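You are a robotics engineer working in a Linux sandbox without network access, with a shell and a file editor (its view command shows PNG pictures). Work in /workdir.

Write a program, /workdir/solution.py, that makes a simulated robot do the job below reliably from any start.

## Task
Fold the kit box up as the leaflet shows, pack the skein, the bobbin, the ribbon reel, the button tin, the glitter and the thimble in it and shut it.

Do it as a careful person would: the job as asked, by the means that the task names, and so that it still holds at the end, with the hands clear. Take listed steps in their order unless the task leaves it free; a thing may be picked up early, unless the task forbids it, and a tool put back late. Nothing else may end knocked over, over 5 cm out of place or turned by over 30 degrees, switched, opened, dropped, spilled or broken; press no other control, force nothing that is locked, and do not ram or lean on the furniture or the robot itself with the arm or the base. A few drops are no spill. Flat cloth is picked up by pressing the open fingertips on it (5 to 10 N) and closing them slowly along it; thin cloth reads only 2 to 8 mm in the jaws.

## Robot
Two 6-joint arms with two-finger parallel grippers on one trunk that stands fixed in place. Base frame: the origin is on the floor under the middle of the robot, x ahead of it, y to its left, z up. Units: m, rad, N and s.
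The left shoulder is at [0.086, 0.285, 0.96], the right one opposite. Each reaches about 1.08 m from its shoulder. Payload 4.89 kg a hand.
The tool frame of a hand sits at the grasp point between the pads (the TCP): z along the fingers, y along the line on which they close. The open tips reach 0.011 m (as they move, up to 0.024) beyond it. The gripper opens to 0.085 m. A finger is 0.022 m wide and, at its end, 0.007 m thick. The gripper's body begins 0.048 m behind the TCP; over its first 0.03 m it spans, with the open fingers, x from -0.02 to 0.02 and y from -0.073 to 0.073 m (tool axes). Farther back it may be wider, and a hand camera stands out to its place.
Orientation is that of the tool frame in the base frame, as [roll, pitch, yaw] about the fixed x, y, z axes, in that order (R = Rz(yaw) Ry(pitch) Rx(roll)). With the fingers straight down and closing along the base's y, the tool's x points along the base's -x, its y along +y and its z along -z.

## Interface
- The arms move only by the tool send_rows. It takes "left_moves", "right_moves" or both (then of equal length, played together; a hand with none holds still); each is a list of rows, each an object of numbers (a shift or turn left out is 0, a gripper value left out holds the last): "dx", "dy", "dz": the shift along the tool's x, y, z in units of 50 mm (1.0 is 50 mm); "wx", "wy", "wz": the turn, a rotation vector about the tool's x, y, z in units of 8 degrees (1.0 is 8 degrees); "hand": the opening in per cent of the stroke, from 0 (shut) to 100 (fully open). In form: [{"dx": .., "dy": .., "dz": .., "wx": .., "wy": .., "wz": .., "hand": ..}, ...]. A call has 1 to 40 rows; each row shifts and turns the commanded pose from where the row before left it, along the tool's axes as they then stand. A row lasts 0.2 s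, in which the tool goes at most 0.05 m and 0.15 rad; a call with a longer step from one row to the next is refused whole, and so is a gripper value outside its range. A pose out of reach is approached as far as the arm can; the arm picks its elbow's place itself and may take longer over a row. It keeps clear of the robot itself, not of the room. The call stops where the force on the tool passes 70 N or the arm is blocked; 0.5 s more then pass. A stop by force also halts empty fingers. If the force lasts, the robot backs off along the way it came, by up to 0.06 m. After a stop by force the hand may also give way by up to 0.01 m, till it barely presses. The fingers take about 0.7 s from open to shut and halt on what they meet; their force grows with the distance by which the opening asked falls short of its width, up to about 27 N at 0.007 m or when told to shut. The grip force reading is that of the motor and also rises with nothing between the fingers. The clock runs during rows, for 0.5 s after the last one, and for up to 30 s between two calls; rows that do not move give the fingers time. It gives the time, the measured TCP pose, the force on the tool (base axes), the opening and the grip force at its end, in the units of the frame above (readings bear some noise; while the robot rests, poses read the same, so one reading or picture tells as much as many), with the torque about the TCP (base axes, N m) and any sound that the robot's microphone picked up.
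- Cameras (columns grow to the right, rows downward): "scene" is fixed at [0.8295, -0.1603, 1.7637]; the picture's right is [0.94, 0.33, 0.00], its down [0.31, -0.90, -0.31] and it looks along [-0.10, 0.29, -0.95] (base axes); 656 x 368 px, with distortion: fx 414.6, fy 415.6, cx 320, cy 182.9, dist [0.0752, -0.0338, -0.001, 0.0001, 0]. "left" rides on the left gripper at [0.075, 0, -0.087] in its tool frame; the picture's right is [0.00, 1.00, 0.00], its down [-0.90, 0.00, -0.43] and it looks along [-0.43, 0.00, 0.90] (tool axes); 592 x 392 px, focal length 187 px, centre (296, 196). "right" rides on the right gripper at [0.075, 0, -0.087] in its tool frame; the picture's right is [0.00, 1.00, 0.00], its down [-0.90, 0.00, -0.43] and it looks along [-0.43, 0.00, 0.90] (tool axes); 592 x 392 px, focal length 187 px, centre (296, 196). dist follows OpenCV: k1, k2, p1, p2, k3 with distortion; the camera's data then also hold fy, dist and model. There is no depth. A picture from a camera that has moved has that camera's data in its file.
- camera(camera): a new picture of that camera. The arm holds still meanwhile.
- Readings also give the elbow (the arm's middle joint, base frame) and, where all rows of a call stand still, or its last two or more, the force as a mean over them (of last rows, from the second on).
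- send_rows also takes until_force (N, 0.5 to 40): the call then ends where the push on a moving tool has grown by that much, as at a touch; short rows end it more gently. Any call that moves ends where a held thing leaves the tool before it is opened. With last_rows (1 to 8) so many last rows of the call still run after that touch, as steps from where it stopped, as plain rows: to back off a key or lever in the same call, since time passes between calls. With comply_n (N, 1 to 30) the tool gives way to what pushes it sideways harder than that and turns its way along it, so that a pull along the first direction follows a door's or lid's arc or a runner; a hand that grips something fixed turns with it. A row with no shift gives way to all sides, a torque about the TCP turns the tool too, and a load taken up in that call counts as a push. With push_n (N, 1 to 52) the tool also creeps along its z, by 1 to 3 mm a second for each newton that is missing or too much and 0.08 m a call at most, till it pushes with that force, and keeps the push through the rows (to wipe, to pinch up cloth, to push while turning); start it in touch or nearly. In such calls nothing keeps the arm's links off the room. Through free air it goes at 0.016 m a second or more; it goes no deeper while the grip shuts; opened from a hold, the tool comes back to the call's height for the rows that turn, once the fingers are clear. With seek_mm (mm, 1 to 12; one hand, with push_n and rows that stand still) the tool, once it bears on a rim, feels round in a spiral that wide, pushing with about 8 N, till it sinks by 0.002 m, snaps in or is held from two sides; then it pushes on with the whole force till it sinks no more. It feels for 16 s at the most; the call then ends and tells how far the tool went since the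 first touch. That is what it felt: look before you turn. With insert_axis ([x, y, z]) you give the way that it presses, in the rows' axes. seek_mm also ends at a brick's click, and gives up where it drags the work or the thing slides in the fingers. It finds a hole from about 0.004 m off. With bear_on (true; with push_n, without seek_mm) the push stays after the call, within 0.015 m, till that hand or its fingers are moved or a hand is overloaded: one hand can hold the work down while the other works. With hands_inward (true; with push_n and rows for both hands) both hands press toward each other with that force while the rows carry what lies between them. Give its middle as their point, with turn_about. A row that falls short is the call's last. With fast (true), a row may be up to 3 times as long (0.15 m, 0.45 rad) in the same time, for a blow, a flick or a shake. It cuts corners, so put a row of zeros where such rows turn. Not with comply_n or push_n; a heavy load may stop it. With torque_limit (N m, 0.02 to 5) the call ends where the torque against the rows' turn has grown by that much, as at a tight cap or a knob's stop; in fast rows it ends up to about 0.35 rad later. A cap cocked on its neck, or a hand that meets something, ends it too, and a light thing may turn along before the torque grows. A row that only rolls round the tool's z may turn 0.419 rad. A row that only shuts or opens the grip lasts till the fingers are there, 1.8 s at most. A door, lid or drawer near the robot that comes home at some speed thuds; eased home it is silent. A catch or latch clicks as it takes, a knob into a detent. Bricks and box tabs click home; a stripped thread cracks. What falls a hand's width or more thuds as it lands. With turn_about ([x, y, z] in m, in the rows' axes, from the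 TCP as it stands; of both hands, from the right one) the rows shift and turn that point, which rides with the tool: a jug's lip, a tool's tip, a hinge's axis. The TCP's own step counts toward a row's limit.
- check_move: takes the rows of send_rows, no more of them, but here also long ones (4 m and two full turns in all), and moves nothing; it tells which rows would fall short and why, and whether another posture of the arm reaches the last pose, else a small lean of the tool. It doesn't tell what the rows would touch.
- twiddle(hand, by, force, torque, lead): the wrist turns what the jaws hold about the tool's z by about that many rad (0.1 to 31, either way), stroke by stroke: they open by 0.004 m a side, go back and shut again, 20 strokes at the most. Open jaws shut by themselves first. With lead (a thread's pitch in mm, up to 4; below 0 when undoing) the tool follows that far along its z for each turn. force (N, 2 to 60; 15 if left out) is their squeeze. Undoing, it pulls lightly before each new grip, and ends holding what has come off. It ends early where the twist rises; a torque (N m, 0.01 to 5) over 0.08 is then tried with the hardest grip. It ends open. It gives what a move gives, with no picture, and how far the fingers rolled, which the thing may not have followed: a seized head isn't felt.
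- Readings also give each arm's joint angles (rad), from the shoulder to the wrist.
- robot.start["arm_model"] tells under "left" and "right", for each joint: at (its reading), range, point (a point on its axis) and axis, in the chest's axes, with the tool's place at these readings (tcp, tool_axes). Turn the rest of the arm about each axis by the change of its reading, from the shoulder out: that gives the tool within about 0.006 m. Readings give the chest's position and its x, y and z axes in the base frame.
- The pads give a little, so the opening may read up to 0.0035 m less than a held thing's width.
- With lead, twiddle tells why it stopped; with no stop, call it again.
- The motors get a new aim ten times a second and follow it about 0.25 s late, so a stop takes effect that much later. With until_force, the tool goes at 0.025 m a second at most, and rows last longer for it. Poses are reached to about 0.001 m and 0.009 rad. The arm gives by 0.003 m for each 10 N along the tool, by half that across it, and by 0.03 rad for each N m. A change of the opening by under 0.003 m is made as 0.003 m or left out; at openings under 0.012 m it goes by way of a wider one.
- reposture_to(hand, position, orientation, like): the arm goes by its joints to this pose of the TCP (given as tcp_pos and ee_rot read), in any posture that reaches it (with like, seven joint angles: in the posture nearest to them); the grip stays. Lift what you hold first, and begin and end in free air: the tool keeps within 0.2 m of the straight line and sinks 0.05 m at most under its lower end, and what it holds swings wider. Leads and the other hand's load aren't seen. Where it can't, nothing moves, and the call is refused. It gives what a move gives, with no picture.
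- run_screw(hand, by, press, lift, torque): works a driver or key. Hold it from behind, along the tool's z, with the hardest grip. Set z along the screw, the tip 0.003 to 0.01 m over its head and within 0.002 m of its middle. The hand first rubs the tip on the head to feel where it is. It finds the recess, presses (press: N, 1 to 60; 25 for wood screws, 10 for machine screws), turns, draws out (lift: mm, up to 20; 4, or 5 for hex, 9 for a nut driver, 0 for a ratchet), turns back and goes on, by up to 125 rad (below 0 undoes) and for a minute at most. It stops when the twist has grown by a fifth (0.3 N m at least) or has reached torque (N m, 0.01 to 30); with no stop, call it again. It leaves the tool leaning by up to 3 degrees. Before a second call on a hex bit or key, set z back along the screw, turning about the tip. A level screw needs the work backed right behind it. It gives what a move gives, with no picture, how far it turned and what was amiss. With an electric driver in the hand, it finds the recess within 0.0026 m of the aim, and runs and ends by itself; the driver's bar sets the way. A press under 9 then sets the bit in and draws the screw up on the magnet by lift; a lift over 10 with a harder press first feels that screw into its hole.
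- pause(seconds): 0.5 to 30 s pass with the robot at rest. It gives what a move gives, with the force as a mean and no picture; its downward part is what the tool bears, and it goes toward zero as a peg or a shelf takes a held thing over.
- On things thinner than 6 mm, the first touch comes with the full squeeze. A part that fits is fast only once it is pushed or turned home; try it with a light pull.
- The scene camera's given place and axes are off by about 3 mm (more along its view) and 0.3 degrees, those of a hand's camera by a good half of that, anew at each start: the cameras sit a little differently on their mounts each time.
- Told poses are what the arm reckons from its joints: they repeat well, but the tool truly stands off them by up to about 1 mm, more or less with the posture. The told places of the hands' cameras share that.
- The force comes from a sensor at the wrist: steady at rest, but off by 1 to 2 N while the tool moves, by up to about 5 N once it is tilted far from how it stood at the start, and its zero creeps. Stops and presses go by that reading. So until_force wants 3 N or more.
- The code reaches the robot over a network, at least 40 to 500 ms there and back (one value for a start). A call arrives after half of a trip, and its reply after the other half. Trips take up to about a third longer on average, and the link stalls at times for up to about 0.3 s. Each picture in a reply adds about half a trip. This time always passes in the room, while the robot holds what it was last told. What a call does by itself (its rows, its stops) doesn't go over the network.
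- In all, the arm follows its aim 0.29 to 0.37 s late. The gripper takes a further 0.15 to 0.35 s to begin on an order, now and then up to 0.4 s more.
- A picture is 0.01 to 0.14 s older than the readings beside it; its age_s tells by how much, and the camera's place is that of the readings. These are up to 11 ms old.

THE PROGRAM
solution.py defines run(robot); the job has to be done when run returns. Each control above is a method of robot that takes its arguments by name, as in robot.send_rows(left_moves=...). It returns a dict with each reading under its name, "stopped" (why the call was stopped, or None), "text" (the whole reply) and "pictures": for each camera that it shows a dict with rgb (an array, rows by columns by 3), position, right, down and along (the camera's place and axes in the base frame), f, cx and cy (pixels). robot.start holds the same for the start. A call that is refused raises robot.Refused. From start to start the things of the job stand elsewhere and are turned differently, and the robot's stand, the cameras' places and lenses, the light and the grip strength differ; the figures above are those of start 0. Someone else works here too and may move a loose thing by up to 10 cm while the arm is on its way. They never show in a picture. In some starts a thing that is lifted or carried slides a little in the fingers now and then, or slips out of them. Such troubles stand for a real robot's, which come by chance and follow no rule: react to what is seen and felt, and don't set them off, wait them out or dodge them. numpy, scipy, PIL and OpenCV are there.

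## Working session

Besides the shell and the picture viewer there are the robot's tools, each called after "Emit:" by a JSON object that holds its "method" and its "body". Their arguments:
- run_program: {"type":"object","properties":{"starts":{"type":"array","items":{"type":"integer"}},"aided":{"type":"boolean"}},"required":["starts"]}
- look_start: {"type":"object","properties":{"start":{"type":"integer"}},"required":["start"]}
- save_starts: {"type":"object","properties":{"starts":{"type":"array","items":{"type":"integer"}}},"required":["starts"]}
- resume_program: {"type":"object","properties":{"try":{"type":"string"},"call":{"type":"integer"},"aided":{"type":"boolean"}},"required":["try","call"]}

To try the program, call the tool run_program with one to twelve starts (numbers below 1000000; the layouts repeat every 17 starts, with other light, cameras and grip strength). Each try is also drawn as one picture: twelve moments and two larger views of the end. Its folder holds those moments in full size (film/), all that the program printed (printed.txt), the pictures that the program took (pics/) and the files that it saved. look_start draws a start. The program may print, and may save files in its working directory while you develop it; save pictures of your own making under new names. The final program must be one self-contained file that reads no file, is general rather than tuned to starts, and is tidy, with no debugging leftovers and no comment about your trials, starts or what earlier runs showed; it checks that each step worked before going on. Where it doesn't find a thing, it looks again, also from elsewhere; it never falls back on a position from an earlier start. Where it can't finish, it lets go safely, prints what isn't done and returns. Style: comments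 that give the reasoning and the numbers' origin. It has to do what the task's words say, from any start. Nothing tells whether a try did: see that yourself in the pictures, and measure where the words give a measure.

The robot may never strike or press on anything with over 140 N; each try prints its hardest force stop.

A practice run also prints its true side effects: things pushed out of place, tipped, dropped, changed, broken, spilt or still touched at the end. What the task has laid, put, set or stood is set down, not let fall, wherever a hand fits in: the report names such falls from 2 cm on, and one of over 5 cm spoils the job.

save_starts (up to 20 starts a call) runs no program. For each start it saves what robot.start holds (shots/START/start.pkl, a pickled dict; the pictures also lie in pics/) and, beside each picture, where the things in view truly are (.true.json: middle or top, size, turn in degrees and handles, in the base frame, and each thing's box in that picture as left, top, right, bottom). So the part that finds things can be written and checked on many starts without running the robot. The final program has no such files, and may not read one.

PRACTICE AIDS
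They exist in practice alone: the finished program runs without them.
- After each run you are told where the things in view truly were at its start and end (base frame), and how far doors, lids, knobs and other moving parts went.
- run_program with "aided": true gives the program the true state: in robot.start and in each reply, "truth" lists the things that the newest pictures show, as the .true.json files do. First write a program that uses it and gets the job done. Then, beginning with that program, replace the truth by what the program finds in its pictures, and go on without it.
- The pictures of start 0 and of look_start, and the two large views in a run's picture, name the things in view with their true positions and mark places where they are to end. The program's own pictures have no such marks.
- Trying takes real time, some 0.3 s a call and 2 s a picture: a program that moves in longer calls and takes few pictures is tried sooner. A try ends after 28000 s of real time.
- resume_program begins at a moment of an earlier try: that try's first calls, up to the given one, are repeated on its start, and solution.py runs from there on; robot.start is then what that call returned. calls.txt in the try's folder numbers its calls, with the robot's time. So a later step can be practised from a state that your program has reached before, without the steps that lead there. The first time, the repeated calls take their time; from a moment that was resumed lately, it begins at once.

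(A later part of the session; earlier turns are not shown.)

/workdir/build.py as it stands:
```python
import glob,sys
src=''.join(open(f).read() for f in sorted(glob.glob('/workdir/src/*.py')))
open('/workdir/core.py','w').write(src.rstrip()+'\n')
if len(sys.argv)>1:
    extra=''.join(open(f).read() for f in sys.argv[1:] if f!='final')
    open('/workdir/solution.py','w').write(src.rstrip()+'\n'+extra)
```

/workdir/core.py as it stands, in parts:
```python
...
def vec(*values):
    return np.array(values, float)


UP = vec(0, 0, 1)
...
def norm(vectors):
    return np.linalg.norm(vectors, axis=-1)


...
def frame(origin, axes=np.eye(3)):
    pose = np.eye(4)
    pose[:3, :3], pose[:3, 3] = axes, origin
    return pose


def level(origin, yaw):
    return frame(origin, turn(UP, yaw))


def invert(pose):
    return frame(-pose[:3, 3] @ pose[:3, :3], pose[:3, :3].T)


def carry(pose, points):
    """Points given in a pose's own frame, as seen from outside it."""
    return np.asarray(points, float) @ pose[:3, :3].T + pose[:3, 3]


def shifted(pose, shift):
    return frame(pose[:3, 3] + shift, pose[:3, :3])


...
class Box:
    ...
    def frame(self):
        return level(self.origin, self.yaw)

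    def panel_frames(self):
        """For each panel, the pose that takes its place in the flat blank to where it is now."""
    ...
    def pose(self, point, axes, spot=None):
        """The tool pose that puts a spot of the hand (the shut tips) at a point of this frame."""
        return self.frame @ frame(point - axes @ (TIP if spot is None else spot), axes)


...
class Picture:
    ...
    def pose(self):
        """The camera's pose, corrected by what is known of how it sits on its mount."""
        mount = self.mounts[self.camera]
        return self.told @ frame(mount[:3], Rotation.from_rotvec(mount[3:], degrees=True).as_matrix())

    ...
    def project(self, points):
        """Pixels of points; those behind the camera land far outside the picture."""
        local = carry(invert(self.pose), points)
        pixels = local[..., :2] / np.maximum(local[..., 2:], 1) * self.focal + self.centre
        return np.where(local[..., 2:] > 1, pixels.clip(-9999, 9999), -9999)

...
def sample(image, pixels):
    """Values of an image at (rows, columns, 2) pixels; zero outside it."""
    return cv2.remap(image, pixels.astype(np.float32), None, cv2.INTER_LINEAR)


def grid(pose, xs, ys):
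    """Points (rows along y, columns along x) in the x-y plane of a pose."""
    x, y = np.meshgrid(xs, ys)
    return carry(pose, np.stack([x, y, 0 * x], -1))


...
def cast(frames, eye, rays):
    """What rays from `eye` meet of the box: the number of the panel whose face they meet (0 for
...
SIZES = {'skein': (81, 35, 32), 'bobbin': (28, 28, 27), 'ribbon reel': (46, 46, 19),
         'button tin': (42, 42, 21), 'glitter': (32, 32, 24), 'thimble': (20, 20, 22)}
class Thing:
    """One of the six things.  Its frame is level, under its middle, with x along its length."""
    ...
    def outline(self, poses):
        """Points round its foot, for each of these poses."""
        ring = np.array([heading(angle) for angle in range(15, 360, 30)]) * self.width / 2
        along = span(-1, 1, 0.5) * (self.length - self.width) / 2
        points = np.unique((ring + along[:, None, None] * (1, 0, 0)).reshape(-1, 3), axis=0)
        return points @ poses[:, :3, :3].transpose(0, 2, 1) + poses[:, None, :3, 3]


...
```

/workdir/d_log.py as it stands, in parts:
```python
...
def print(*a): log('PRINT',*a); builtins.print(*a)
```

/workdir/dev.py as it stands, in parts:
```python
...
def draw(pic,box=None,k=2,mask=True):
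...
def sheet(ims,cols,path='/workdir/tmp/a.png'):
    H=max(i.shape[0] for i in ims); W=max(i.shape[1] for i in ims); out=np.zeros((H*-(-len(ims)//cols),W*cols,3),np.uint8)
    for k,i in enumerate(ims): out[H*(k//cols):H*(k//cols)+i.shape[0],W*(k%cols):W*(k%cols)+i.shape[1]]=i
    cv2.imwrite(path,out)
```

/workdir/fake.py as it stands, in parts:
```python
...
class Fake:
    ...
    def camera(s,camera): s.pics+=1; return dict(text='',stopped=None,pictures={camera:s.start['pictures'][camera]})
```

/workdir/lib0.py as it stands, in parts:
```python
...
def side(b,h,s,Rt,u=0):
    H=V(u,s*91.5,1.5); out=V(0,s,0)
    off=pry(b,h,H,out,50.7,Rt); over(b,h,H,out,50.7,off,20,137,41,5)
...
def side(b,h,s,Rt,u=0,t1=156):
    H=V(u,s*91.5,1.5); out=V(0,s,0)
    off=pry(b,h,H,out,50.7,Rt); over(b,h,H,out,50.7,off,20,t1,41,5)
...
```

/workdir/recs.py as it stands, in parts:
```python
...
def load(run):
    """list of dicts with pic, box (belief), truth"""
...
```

```bash
cd /workdir && cat src/k_steps.py
```

```text
# ---------------------------------------------------------------------------------------------
# The ways of doing each fold
# ---------------------------------------------------------------------------------------------

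def plan_bend(job, name, more=0):
    """The pin stands nearly in line with the push, or the blank would turn about it."""
    _, crease, out, _ = PANELS[name]
    kind, along = name.split()[-1], np.cross(UP, out)
    depths = {'side': (126, 150, 100), 'wing': (109, 135, 87), 'flap': (96, 130, 170, 250)}[kind]
    spots = [(abs(off) / 40 + i / 5, *(crease - depth * out + off * along)[:2])
             for i, depth in enumerate(depths) for off in (-25, 0, 25)]
    variants = [(abs(off) / 40 + abs(lean) / 3, (side, name, off, camera, lean, more))
                for side in OTHER for off in (0, -20, 20) for camera in (0, 180) for lean in (0, -8, 8)]
    shapes = [job.box.bent({name: angle}) for angle in (45, 90, 135, 165)]
    return job.plan(bend, variants, pins(job, spots), shapes)


def plan_ear(job, name, more=0):
    end, hand = np.sign(PANELS[name][1][:2])
    spots = [(abs(u + 30) / 100 + abs(v + 20) / 100, end * u, hand * v)
             for u in (-70, -30, 10) for v in (-50, -20, 10)]
    variants = [(abs(cos(camera)), (side, name, camera, more))
                for side in OTHER for camera in range(0, 360, 45)]
    shapes = [job.box.bent({name: angle}) for angle in (-40, 45, 90, 135, 165)]
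    return job.plan(bend_ear, variants, pins(job, spots), shapes)


def plan_two(job, first, second, stands, shapes):
    """A step that one hand begins while the other pins the box, and that both finish."""
    ways = [job.plan(second, [(0, (side, hand))]) for side in OTHER for hand in HANDED]
    way = job.plan(first, [(way.cost, way.arguments) for way in ways if way], stands, shapes)
    return way and way._replace(sequel=second)


def plan_front(job, name, more=0):
    spots = [(abs(u + 35) / 100, u, v) for u in (-35, -70, -120) for v in (-35, 0, 35)]
    shapes = [job.box.bent({'front wall': 90, 'wall top': 90})]
    rolled = job.box.angle['wall top'] + job.box.angle['inner wall']
    scripts = (raise_front, roll) if rolled < 65 else (catch_front, roll_again)
    return plan_two(job, *scripts, pins(job, spots), shapes)


def plan_back(job, name, more=0):
    spots = [(0, u, v) for u in (0, 30) for v in (-35, 0, 35)]
    variants = [(abs(slant - 40) / 20, (side, hand, camera, slant)) for side in OTHER
                for hand in HANDED for camera in (0, 180) for slant in (25, 40, 55)]
    shapes = [job.box.bent({'back wall': angle}) for angle in (45, 75, 95)]
    return job.plan(raise_back, variants, pins(job, spots), shapes)


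def plan_shut(job, name, more=0):
    # The pin bears on the outer half of the front wall's top, clear of the flap.
    stands, away = [], 45 * UP + 45 * heading(job.box.yaw)
    for hand, toward, lean in itertools.product(HANDED, (75, 55, 30, 0), (30, 45)):
        axes = tool(hand * toward, hand * toward, lean)
        edge = vec(87, hand * 35, 54.5)
        stands.append(Stand(0, job.box.pose(edge, axes, TIP + PAD_X * U), 18, away))
    shapes = [job.box.bent(AJAR)]
    return plan_two(job, lower_lid, tuck, lambda side: stands, shapes)


def plan_drag(job, goal):
    variants = [(abs(along) / 60 + abs(lean) / 20, (side, goal, hand, along, camera, lean))
                for hand in HANDED if abs(job.box.angle[f'{HANDED[hand]} side'] - 90) < 25
                for side in OTHER for along in (-45, -25, 0, 25, 45) for camera in (0, 180)
                for lean in (0, -20, 20)]
    shapes = [job.box.moved(pose) for pose in between(job.box.frame, goal, 4)]
    return job.plan(drag, variants, job.parking, shapes)


# A fold: how it is planned, the angles that it leaves, and the least angle that will do for each
# panel that is looked at afterwards.
Fold = collections.namedtuple('Fold', 'plan angles least')


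def leaflet_folds():
    """The folds in the leaflet's order."""
    folds = {}
    for hand in (RIGHT, LEFT):
        # Bending a side far over presses its ears on the floor, which leaves them bent outward.
        side, ears = f'{hand} side', (f'{hand} front ear', f'{hand} back ear')
        folds[side] = Fold(plan_bend, {side: 90, **dict.fromkeys(ears, -40)},
                           {side: 82, **dict.fromkeys(ears, -90)})
    for ear in (f'{hand} {end} ear' for end in ('front', 'back') for hand in (RIGHT, LEFT)):
        folds[ear] = Fold(plan_ear, {ear: 90}, {ear: 80})
    folds['front wall'] = Fold(plan_front, dict.fromkeys(LOCKED, 89.5), {'front wall': 80})
    for wing in ('right wing', 'left wing'):
        folds[wing] = Fold(plan_bend, {wing: 90}, {wing: 84})
    folds['flap'] = Fold(plan_bend, {'flap': 70}, {'flap': 52})
    folds['back wall'] = Fold(plan_back, {'back wall': 32, 'lid': 1}, {'back wall': 18})
    folds['lid'] = Fold(plan_shut, {'back wall': 90, 'lid': 91, 'flap': 90}, {'back wall': 80})
    return folds


FOLDS = leaflet_folds()


# ---------------------------------------------------------------------------------------------
# Where the box is best worked on
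# ---------------------------------------------------------------------------------------------

# Runs of folds that are best done in one place, and the (x, y, yaw) where to begin the search for
# it: there the arms' model has most room for them.
STAGES = [(list(FOLDS)[:7], [(600, 100, 0)]),
          (list(FOLDS)[7:11], [(670, 100, 10), (660, 250, -35)]),
          (list(FOLDS)[11:], [(540, 150, 40), (640, 0, -30)])]


def forecast(job, pose, names):
    """The cost of these folds with the box at a pose; infinite if one cannot be done there."""
    trial, total = job.twin(), 0
    trial.place_box(job.box.moved(pose))
    states = {}
    for name in names:
        states[name], trial.room.box = trial.box, trial.box.bent(FOLDS[name].angles)
    # The late folds are the most demanding, so they are asked first.
    for name in reversed(names):
        trial.room.box = states[name]
        way = FOLDS[name].plan(trial, name)
        if way is None:
            return np.inf
        total += max(way.cost - 4, 0)     # up to 4 is what any fold may cost in a good place
    return total


def free_places(job):
    """Level frames to which the box can be slid without sweeping anything or leaving the table."""
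    box, room = job.box, job.room
    rim = np.vstack([carry(pose, np.insert(EDGES[name][0][::4], 2, 0, axis=1))
                     for name, pose in box.moved(np.eye(4)).panel_frames().items()
                     if name != 'wall top' and name != 'floor'])
    solids = room.fixed_solids() + [thing.solid() for thing in room.things.values()
                                    if not is_packed(job, thing)]
    # While the lid is flat, the pin needs the table under it and under the floor.  Later the box
    # has to stand on the table with room to spare, as the raised lid's weight hangs out behind.
    borne = ([(u, v, 0) for u in (-280, 65) for v in (-70, 70)] if box.angle['back wall'] < 15
             else [(u, v, 0) for u in (-100, 95) for v in (-100, 100)])

    def gaps(poses):
        points = rim @ poses[:, :3, :3].transpose(0, 2, 1) + poses[:, None, :3, 3]
        return np.array([solid.distance(points).min() for solid in solids])

    need = np.minimum(gaps(box.frame[None]) - 3, 15)
    for x, y, yaw in itertools.product(range(460, 760, 30), range(-200, 360, 25), range(-60, 61, 10)):
        pose = level(vec(x, y, room.top), yaw)
        far, angle = apart(box.frame, pose)
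        if far < 260 and carry(invert(room.table) @ pose, borne)[:, :2].min() > 5:
            way = between(box.frame, pose, math.ceil((far + 6 * angle) / 20) + 1)
            yield pose, lambda way=way: (gaps(way[-1:]) > need).all() and (gaps(way) > need).all()


def best_move(job, names):
    """A planned drag to where these folds go well, or None if it is best to stay."""
    def scaled(x, y, yaw):
        return vec(x / 50, y / 90, yaw / 20)

    spots = next(spots for stage, spots in STAGES if names[-1] in stage)
    best = (forecast(job, job.box.frame, names) - 2, None)
    if best[0] <= 0:
        return None
    places = list(free_places(job))
    points = np.array([scaled(*pose[:2, 3], azimuth(pose[:3, 0])) for pose, _ in places]).reshape(-1, 3)
    rank = np.min([norm(points - scaled(*spot)) for spot in spots], axis=0)
    rank += 0.3 * norm(points - scaled(*job.box.origin[:2], job.box.yaw))
    budget = 40
    while budget > 0 and best[0] > 1 and rank.min(initial=np.inf) < np.inf:
        i = rank.argmin()
        rank[i], (pose, is_free) = np.inf, places[i]
        if is_free():
            cost = forecast(job, pose, names)
            way = plan_drag(job, pose) if cost < best[0] else None
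            best = (cost, way) if way else best
            # Try somewhere else next, and not for long once there is a place that will do.
            rank += 1.5 * np.exp(-norm(points - points[i]) ** 2)
            budget -= 1 if best[0] == np.inf else 4
    return best[1]
```

```bash
cd /workdir && export OMP_NUM_THREADS=1 OPENBLAS_NUM_THREADS=1 && python build.py && cat > t_items0.py <<'E'
from recs import *
import sys
D={}
for run in ['044_start0','044_start4','044_start9','044_start13','045_start1','045_start7','045_start8','045_start16','036_start0','036_start5','036_start11','033_start7','033_start9']:
    try: R=load(run)
    except Exception as e: print(run,'fail',e); continue
    print(run,len(R),[ (i,e['pic'].camera[0]) for i,e in enumerate(R[:12])], sum(any(n in e['truth'] for n in SIZES) for e in R))
R=load('045_start1')
print(R[5]['truth'].get('skein'),R[5]['truth'].keys())
sheet([draw(e['pic'],k=1.5,mask=False) for e in R[4:9]]+[draw(R[3]['pic'],k=1.5,mask=False)],2)
E
python t_items0.py
```

```text
044_start0 133 [(0, 'l'), (1, 'l'), (2, 'r'), (3, 'r'), (4, 's'), (5, 'r'), (6, 'l'), (7, 'l'), (8, 'l'), (9, 'l'), (10, 'r'), (11, 'l')] 133
044_start4 118 [(0, 'l'), (1, 'l'), (2, 'r'), (3, 'r'), (4, 's'), (5, 'l'), (6, 'l'), (7, 'l'), (8, 'l'), (9, 'l'), (10, 'r'), (11, 'l')] 118
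044_start9 127 [(0, 'l'), (1, 'l'), (2, 'r'), (3, 'r'), (4, 's'), (5, 'l'), (6, 'l'), (7, 'l'), (8, 'l'), (9, 'l'), (10, 'r'), (11, 'l')] 122
044_start13 71 [(0, 'l'), (1, 'l'), (2, 'r'), (3, 'r'), (4, 's'), (5, 'r'), (6, 'r'), (7, 'r'), (8, 'r'), (9, 'l'), (10, 'r'), (11, 'l')] 71
045_start1 112 [(0, 'l'), (1, 'l'), (2, 'r'), (3, 'r'), (4, 's'), (5, 'l'), (6, 'l'), (7, 'l'), (8, 'l'), (9, 'l'), (10, 'r'), (11, 'l')] 108
045_start7 107 [(0, 'r'), (1, 'l'), (2, 'l'), (3, 'r'), (4, 'r'), (5, 's'), (6, 'r'), (7, 'r'), (8, 'r'), (9, 'r'), (10, 'l'), (11, 'r')] 103
045_start8 28 [(0, 'l'), (1, 'l'), (2, 'r'), (3, 'r'), (4, 's'), (5, 'l'), (6, 'l'), (7, 'l'), (8, 'l'), (9, 'l'), (10, 'r'), (11, 'l')] 28
045_start16 56 [(0, 'l'), (1, 'l'), (2, 'r'), (3, 'r'), (4, 's'), (5, 'l'), (6, 'l'), (7, 'l'), (8, 'l'), (9, 'l'), (10, 'r'), (11, 'l')] 56
036_start0 46 [(0, 'l'), (1, 'l'), (2, 'r'), (3, 'r'), (4, 'l'), (5, 'l'), (6, 'l'), (7, 'r'), (8, 'l'), (9, 'r'), (10, 'r'), (11, 'l')] 46
036_start5 45 [(0, 'l'), (1, 'l'), (2, 'r'), (3, 'r'), (4, 'r'), (5, 'r'), (6, 'l'), (7, 'r'), (8, 'l'), (9, 'r'), (10, 'l'), (11, 'r')] 45
036_start11 42 [(0, 'l'), (1, 'l'), (2, 'r'), (3, 'r'), (4, 'l'), (5, 'l'), (6, 'l'), (7, 'r'), (8, 'l'), (9, 'r'), (10, 'l'), (11, 'r')] 42
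033_start7 11 [(0, 'l'), (1, 'l'), (2, 'r'), (3, 'r'), (4, 'r'), (5, 'r'), (6, 'r'), (7, 'r'), (8, 'r'), (9, 'r'), (10, 'r')] 11
033_start9 11 [(0, 'l'), (1, 'l'), (2, 'r'), (3, 'r'), (4, 'l'), (5, 'l'), (6, 'l'), (7, 'l'), (8, 'l'), (9, 'l'), (10, 'l')] 11
{'name': 'skein', 'centre': [0.978, 0.419, 0.756], 'size': [0.081, 0.035, 0.032], 'yaw': -134.0, 'tilt': 0, 'foot_top_z': [0.74, 0.772]} dict_keys(['kit box', 'skein', 'kit box inside', 'bobbin', 'ribbon reel', 'button tin', 'glitter', 'thimble', 'kit box left front ear', 'kit box wall top', 'kit box inner wall', 'kit box front wall', 'kit box left side', 'kit box right front ear', 'kit box left back ear', 'kit box right side'])
```

View /workdir/tmp/a.png

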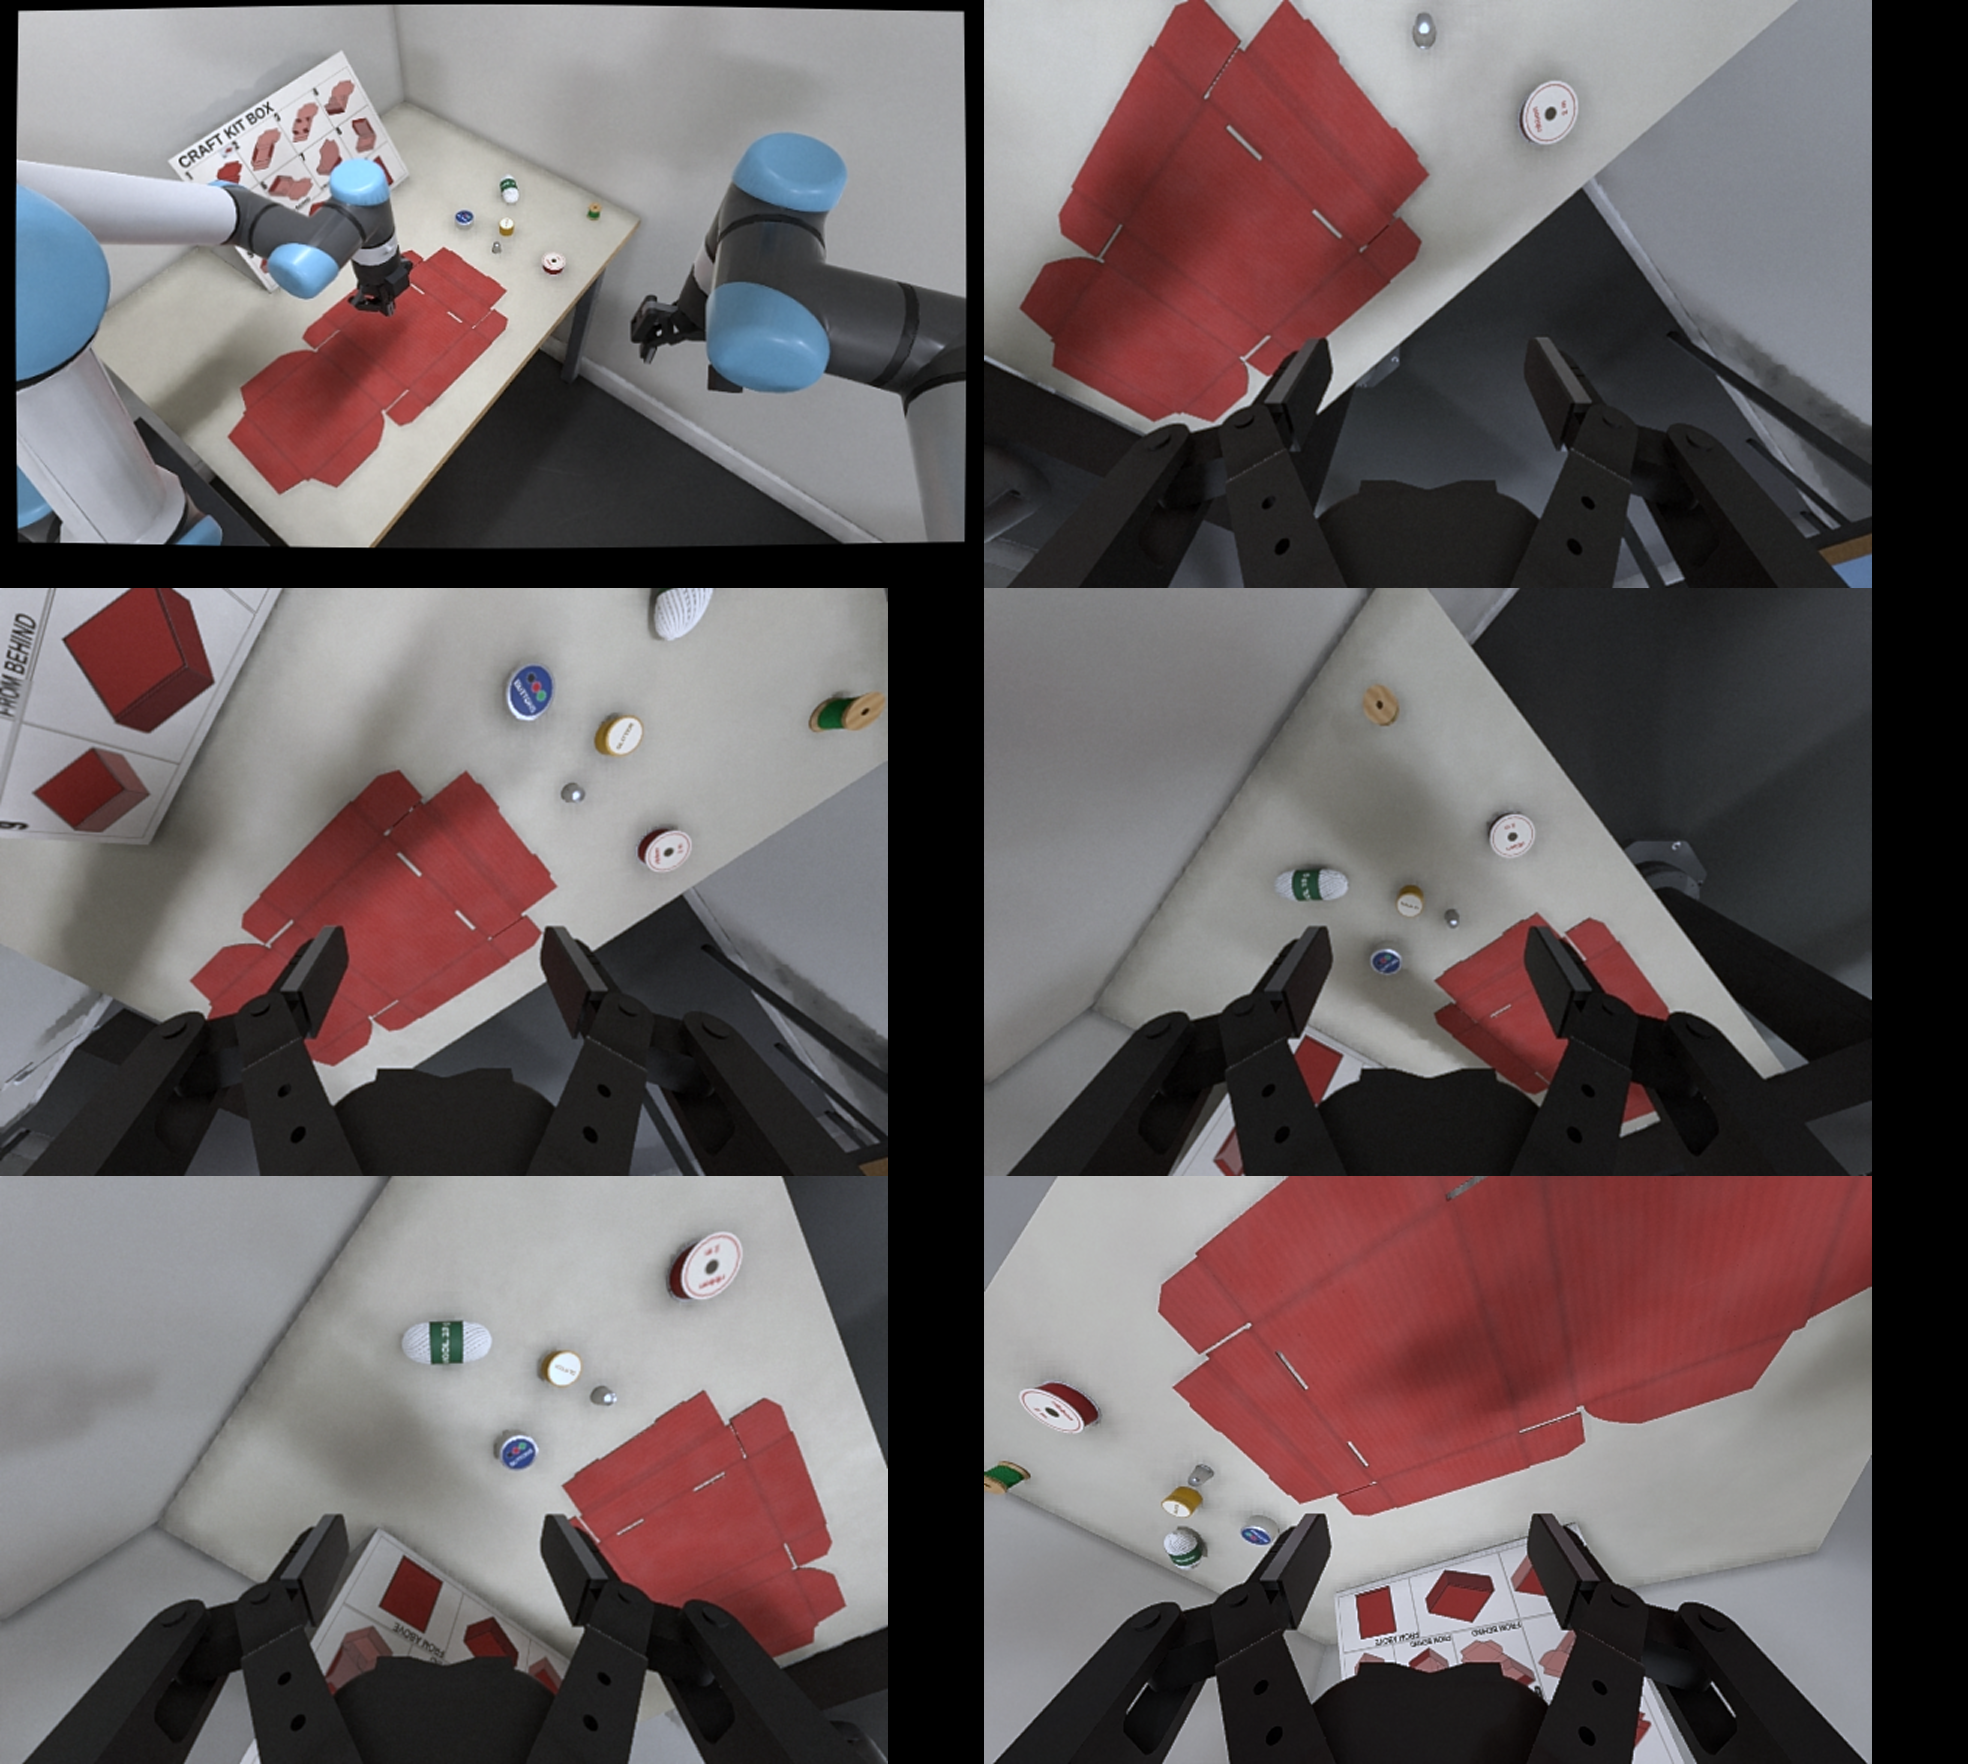

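```bash
cd /workdir && export OMP_NUM_THREADS=1 OPENBLAS_NUM_THREADS=1 && cat > t_data.py <<'E'
"""cache pictures that show things, with truth"""
from recs import *
import os
def true_thing(t,top=740):
    return Thing(t['name'],level(vec(*1000*vec(*t['centre'][:2]),top),t['yaw'] if t['name']=='skein' else 0))
RUNS=['044_start0','044_start4','044_start9','044_start13','045_start1','045_start7','045_start8','045_start16','036_start0','036_start5','036_start11','033_start7','033_start9']
def crop(pic,c,size=110,px=110):
    p=pic.project(c); d=carry(invert(pic.pose),c)[2]; s=size/d*pic.focal[0]/px
    M=np.array([[s,0,p[0]-s*px/2],[0,s,p[1]-s*px/2]])
    return cv2.warpAffine(np.clip(pic.rgb,0,255).astype(np.uint8)[:,:,::-1],M,(px,px),flags=cv2.INTER_CUBIC|cv2.WARP_INVERSE_MAP)
if __name__=='__main__':
    rng=np.random.default_rng(0); C={n:[] for n in SIZES}
    for run in RUNS:
        R=load(run)
        for n in SIZES:
            L=[]
            for i,e in enumerate(R):
                t=e['truth'].get(n)
                if not t: continue
                c=1000*vec(*t['centre']); pic=e['pic']
                if c[2]>770 or pic.camera=='scene': continue
                d=norm(c-pic.pose[:3,3]); 
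                if d<380 and sample(pic.clear,pic.project(c)[None,None])[0,0]>0.9: L.append(crop(pic,c,110 if n=='skein' else 76))
            for k in rng.permutation(len(L))[:3]: C[n].append(L[k])
    ims=[]
    for n in SIZES: ims+=(C[n]+[np.zeros((110,110,3),np.uint8)]*36)[:36]
    sheet(ims,18)
E
python t_data.py
```

```text
(no output)
```

View /workdir/tmp/a.png

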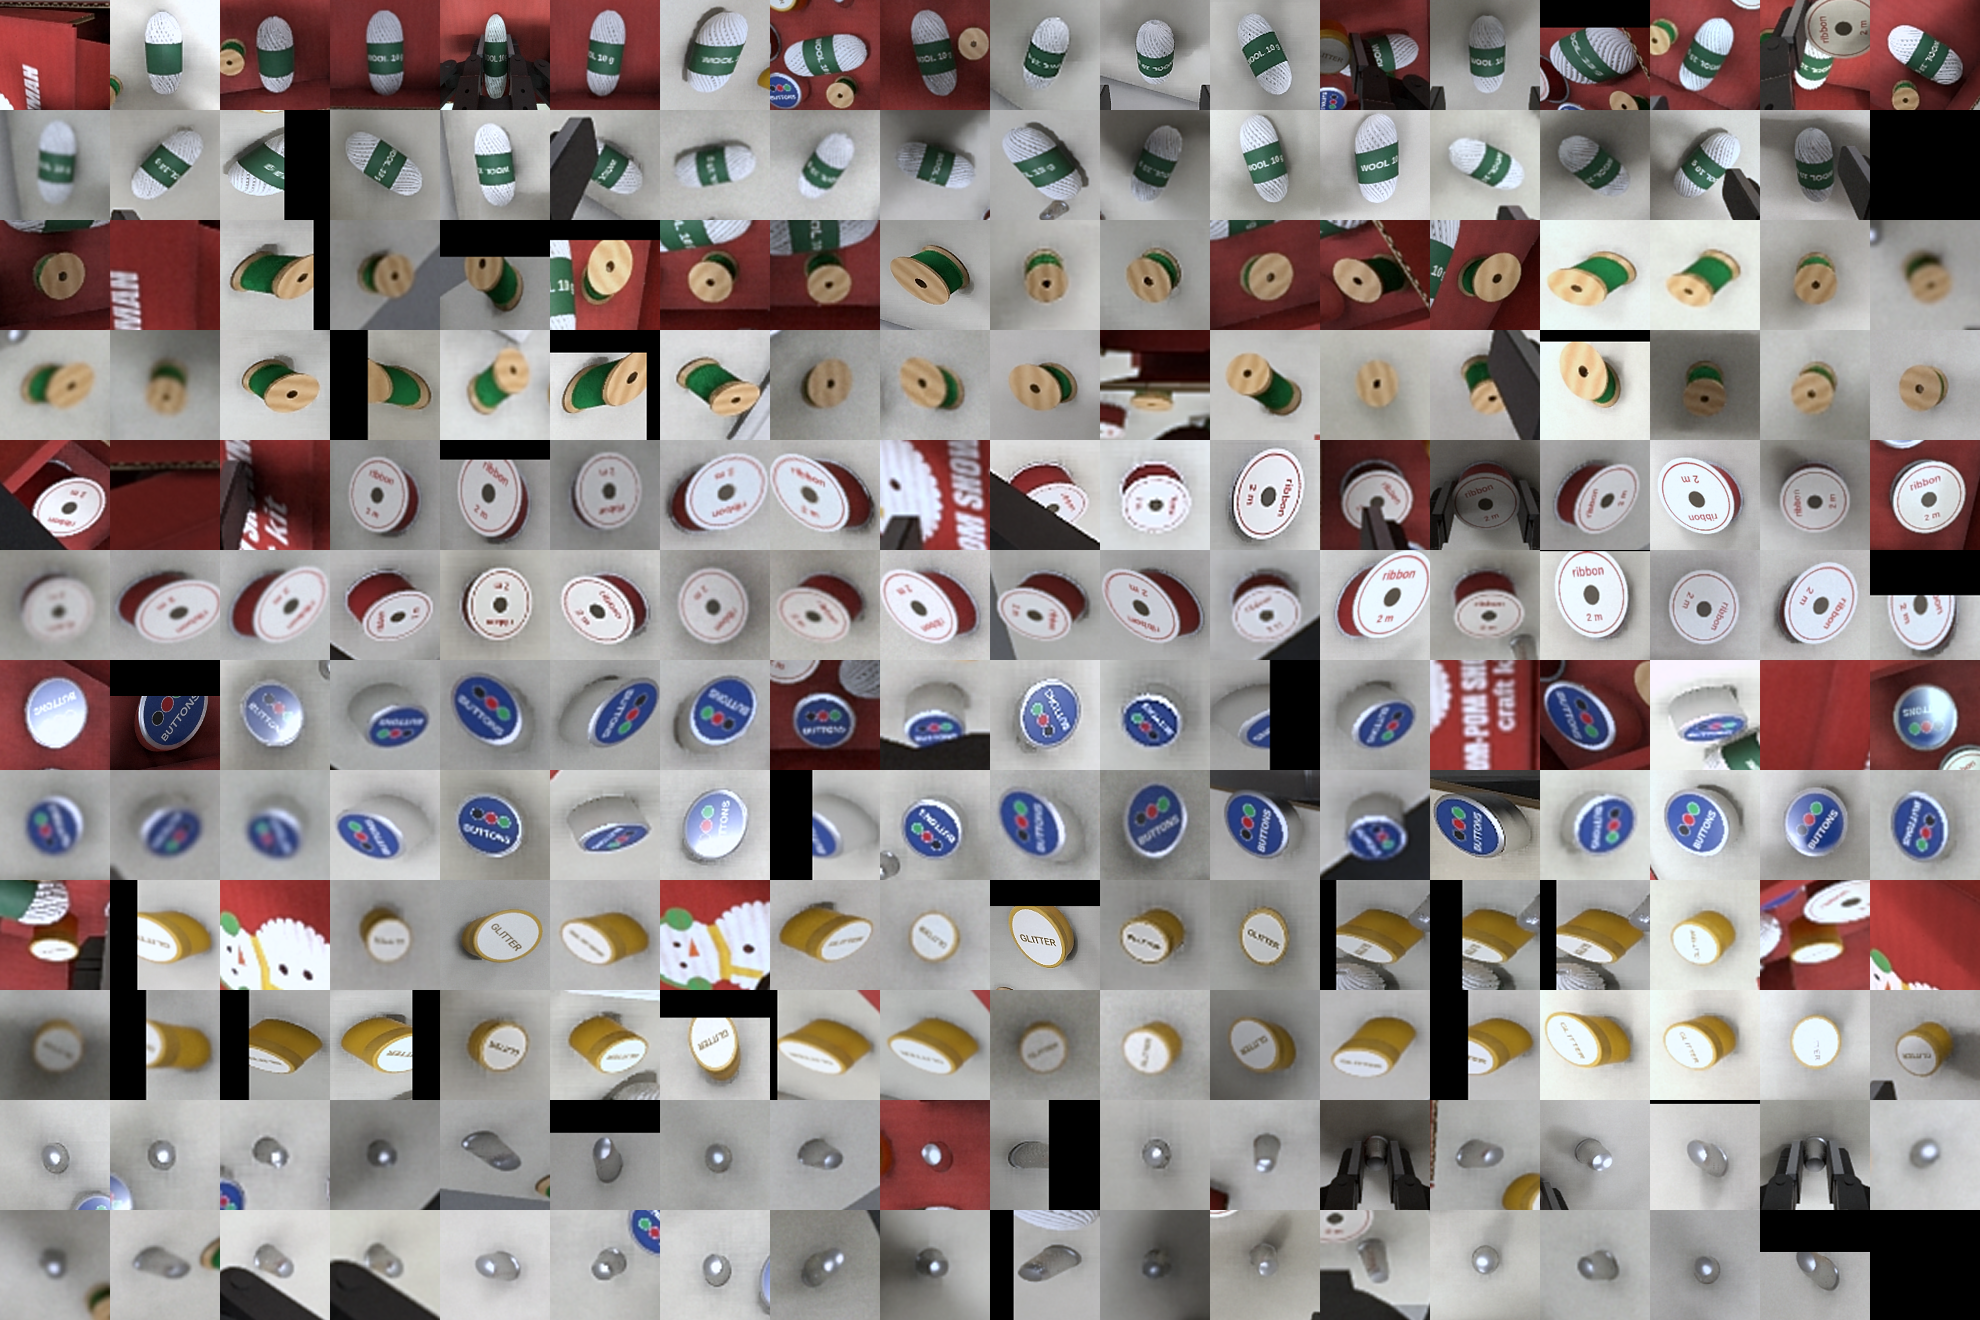

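```bash
cd /workdir && export OMP_NUM_THREADS=1 OPENBLAS_NUM_THREADS=1 && cat > t_prof.py <<'E'
from t_data import *
rows={n:[] for n in SIZES}; side={n:[] for n in SIZES}
for run in RUNS[:8]:
    R=load(run)
    for n in SIZES:
        for i,e in enumerate(R):
            t=e['truth'].get(n)
            if not t: continue
            c=1000*vec(*t['centre']); pic=e['pic']
            if c[2]>760 or pic.camera=='scene': continue
            d=c-pic.pose[:3,3]; el=np.degrees(np.arcsin(-d[2]/norm(d)))
            th=true_thing(t); o=th.outline(th.frame[None])[0]
            if sample(pic.clear,pic.project(np.stack([o,o+th.height*UP]))).min()<0.5: continue
            b=e['box']
            if (cast(b.panel_frames(),pic.pose[:3,3],(d/norm(d))[None])[0][0] not in (0,1)): continue
            (rows if el>60 else side)[n].append((norm(d)+(0 if el>60 else 4*el),run,i,e,th))
ims=[]
for n in SIZES:
    for L,kind in ((rows[n],0),(side[n],1)):
        L.sort(key=lambda r:r[0]); seen=set(); k=0
        for d,run,i,e,th in L:
            if run in seen: continue
            seen.add(run); pic=e['pic']; s=np.arange(-120,120)*(0.4 if n=='skein' else 0.25)
            if kind==0: f=shifted(th.frame,UP*(th.height if n!='skein' else 16))
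            else:
                c=th.frame[:3,3]+UP*th.height/2; z=(c-pic.pose[:3,3]); z/=norm(z); x=np.cross(z,UP); x/=norm(x); f=frame(c,np.column_stack([x,np.cross(z,x),z]))
            im=np.clip(cv2.remap(pic.rgb,pic.project(grid(f,s,s)).astype(np.float32),None,cv2.INTER_CUBIC),0,255).astype(np.uint8)[:,:,::-1].copy()
            for q in range(0,240,20): im[-6:,q]=255; im[q,:6]=255
            im[118:122,118:122]=(255,0,255); ims.append(im); k+=1
            if k==4: break
        ims+=[np.zeros((240,240,3),np.uint8)]*(4-k)
sheet(ims,8)
E
python t_prof.py
```

```text
(no output)
```

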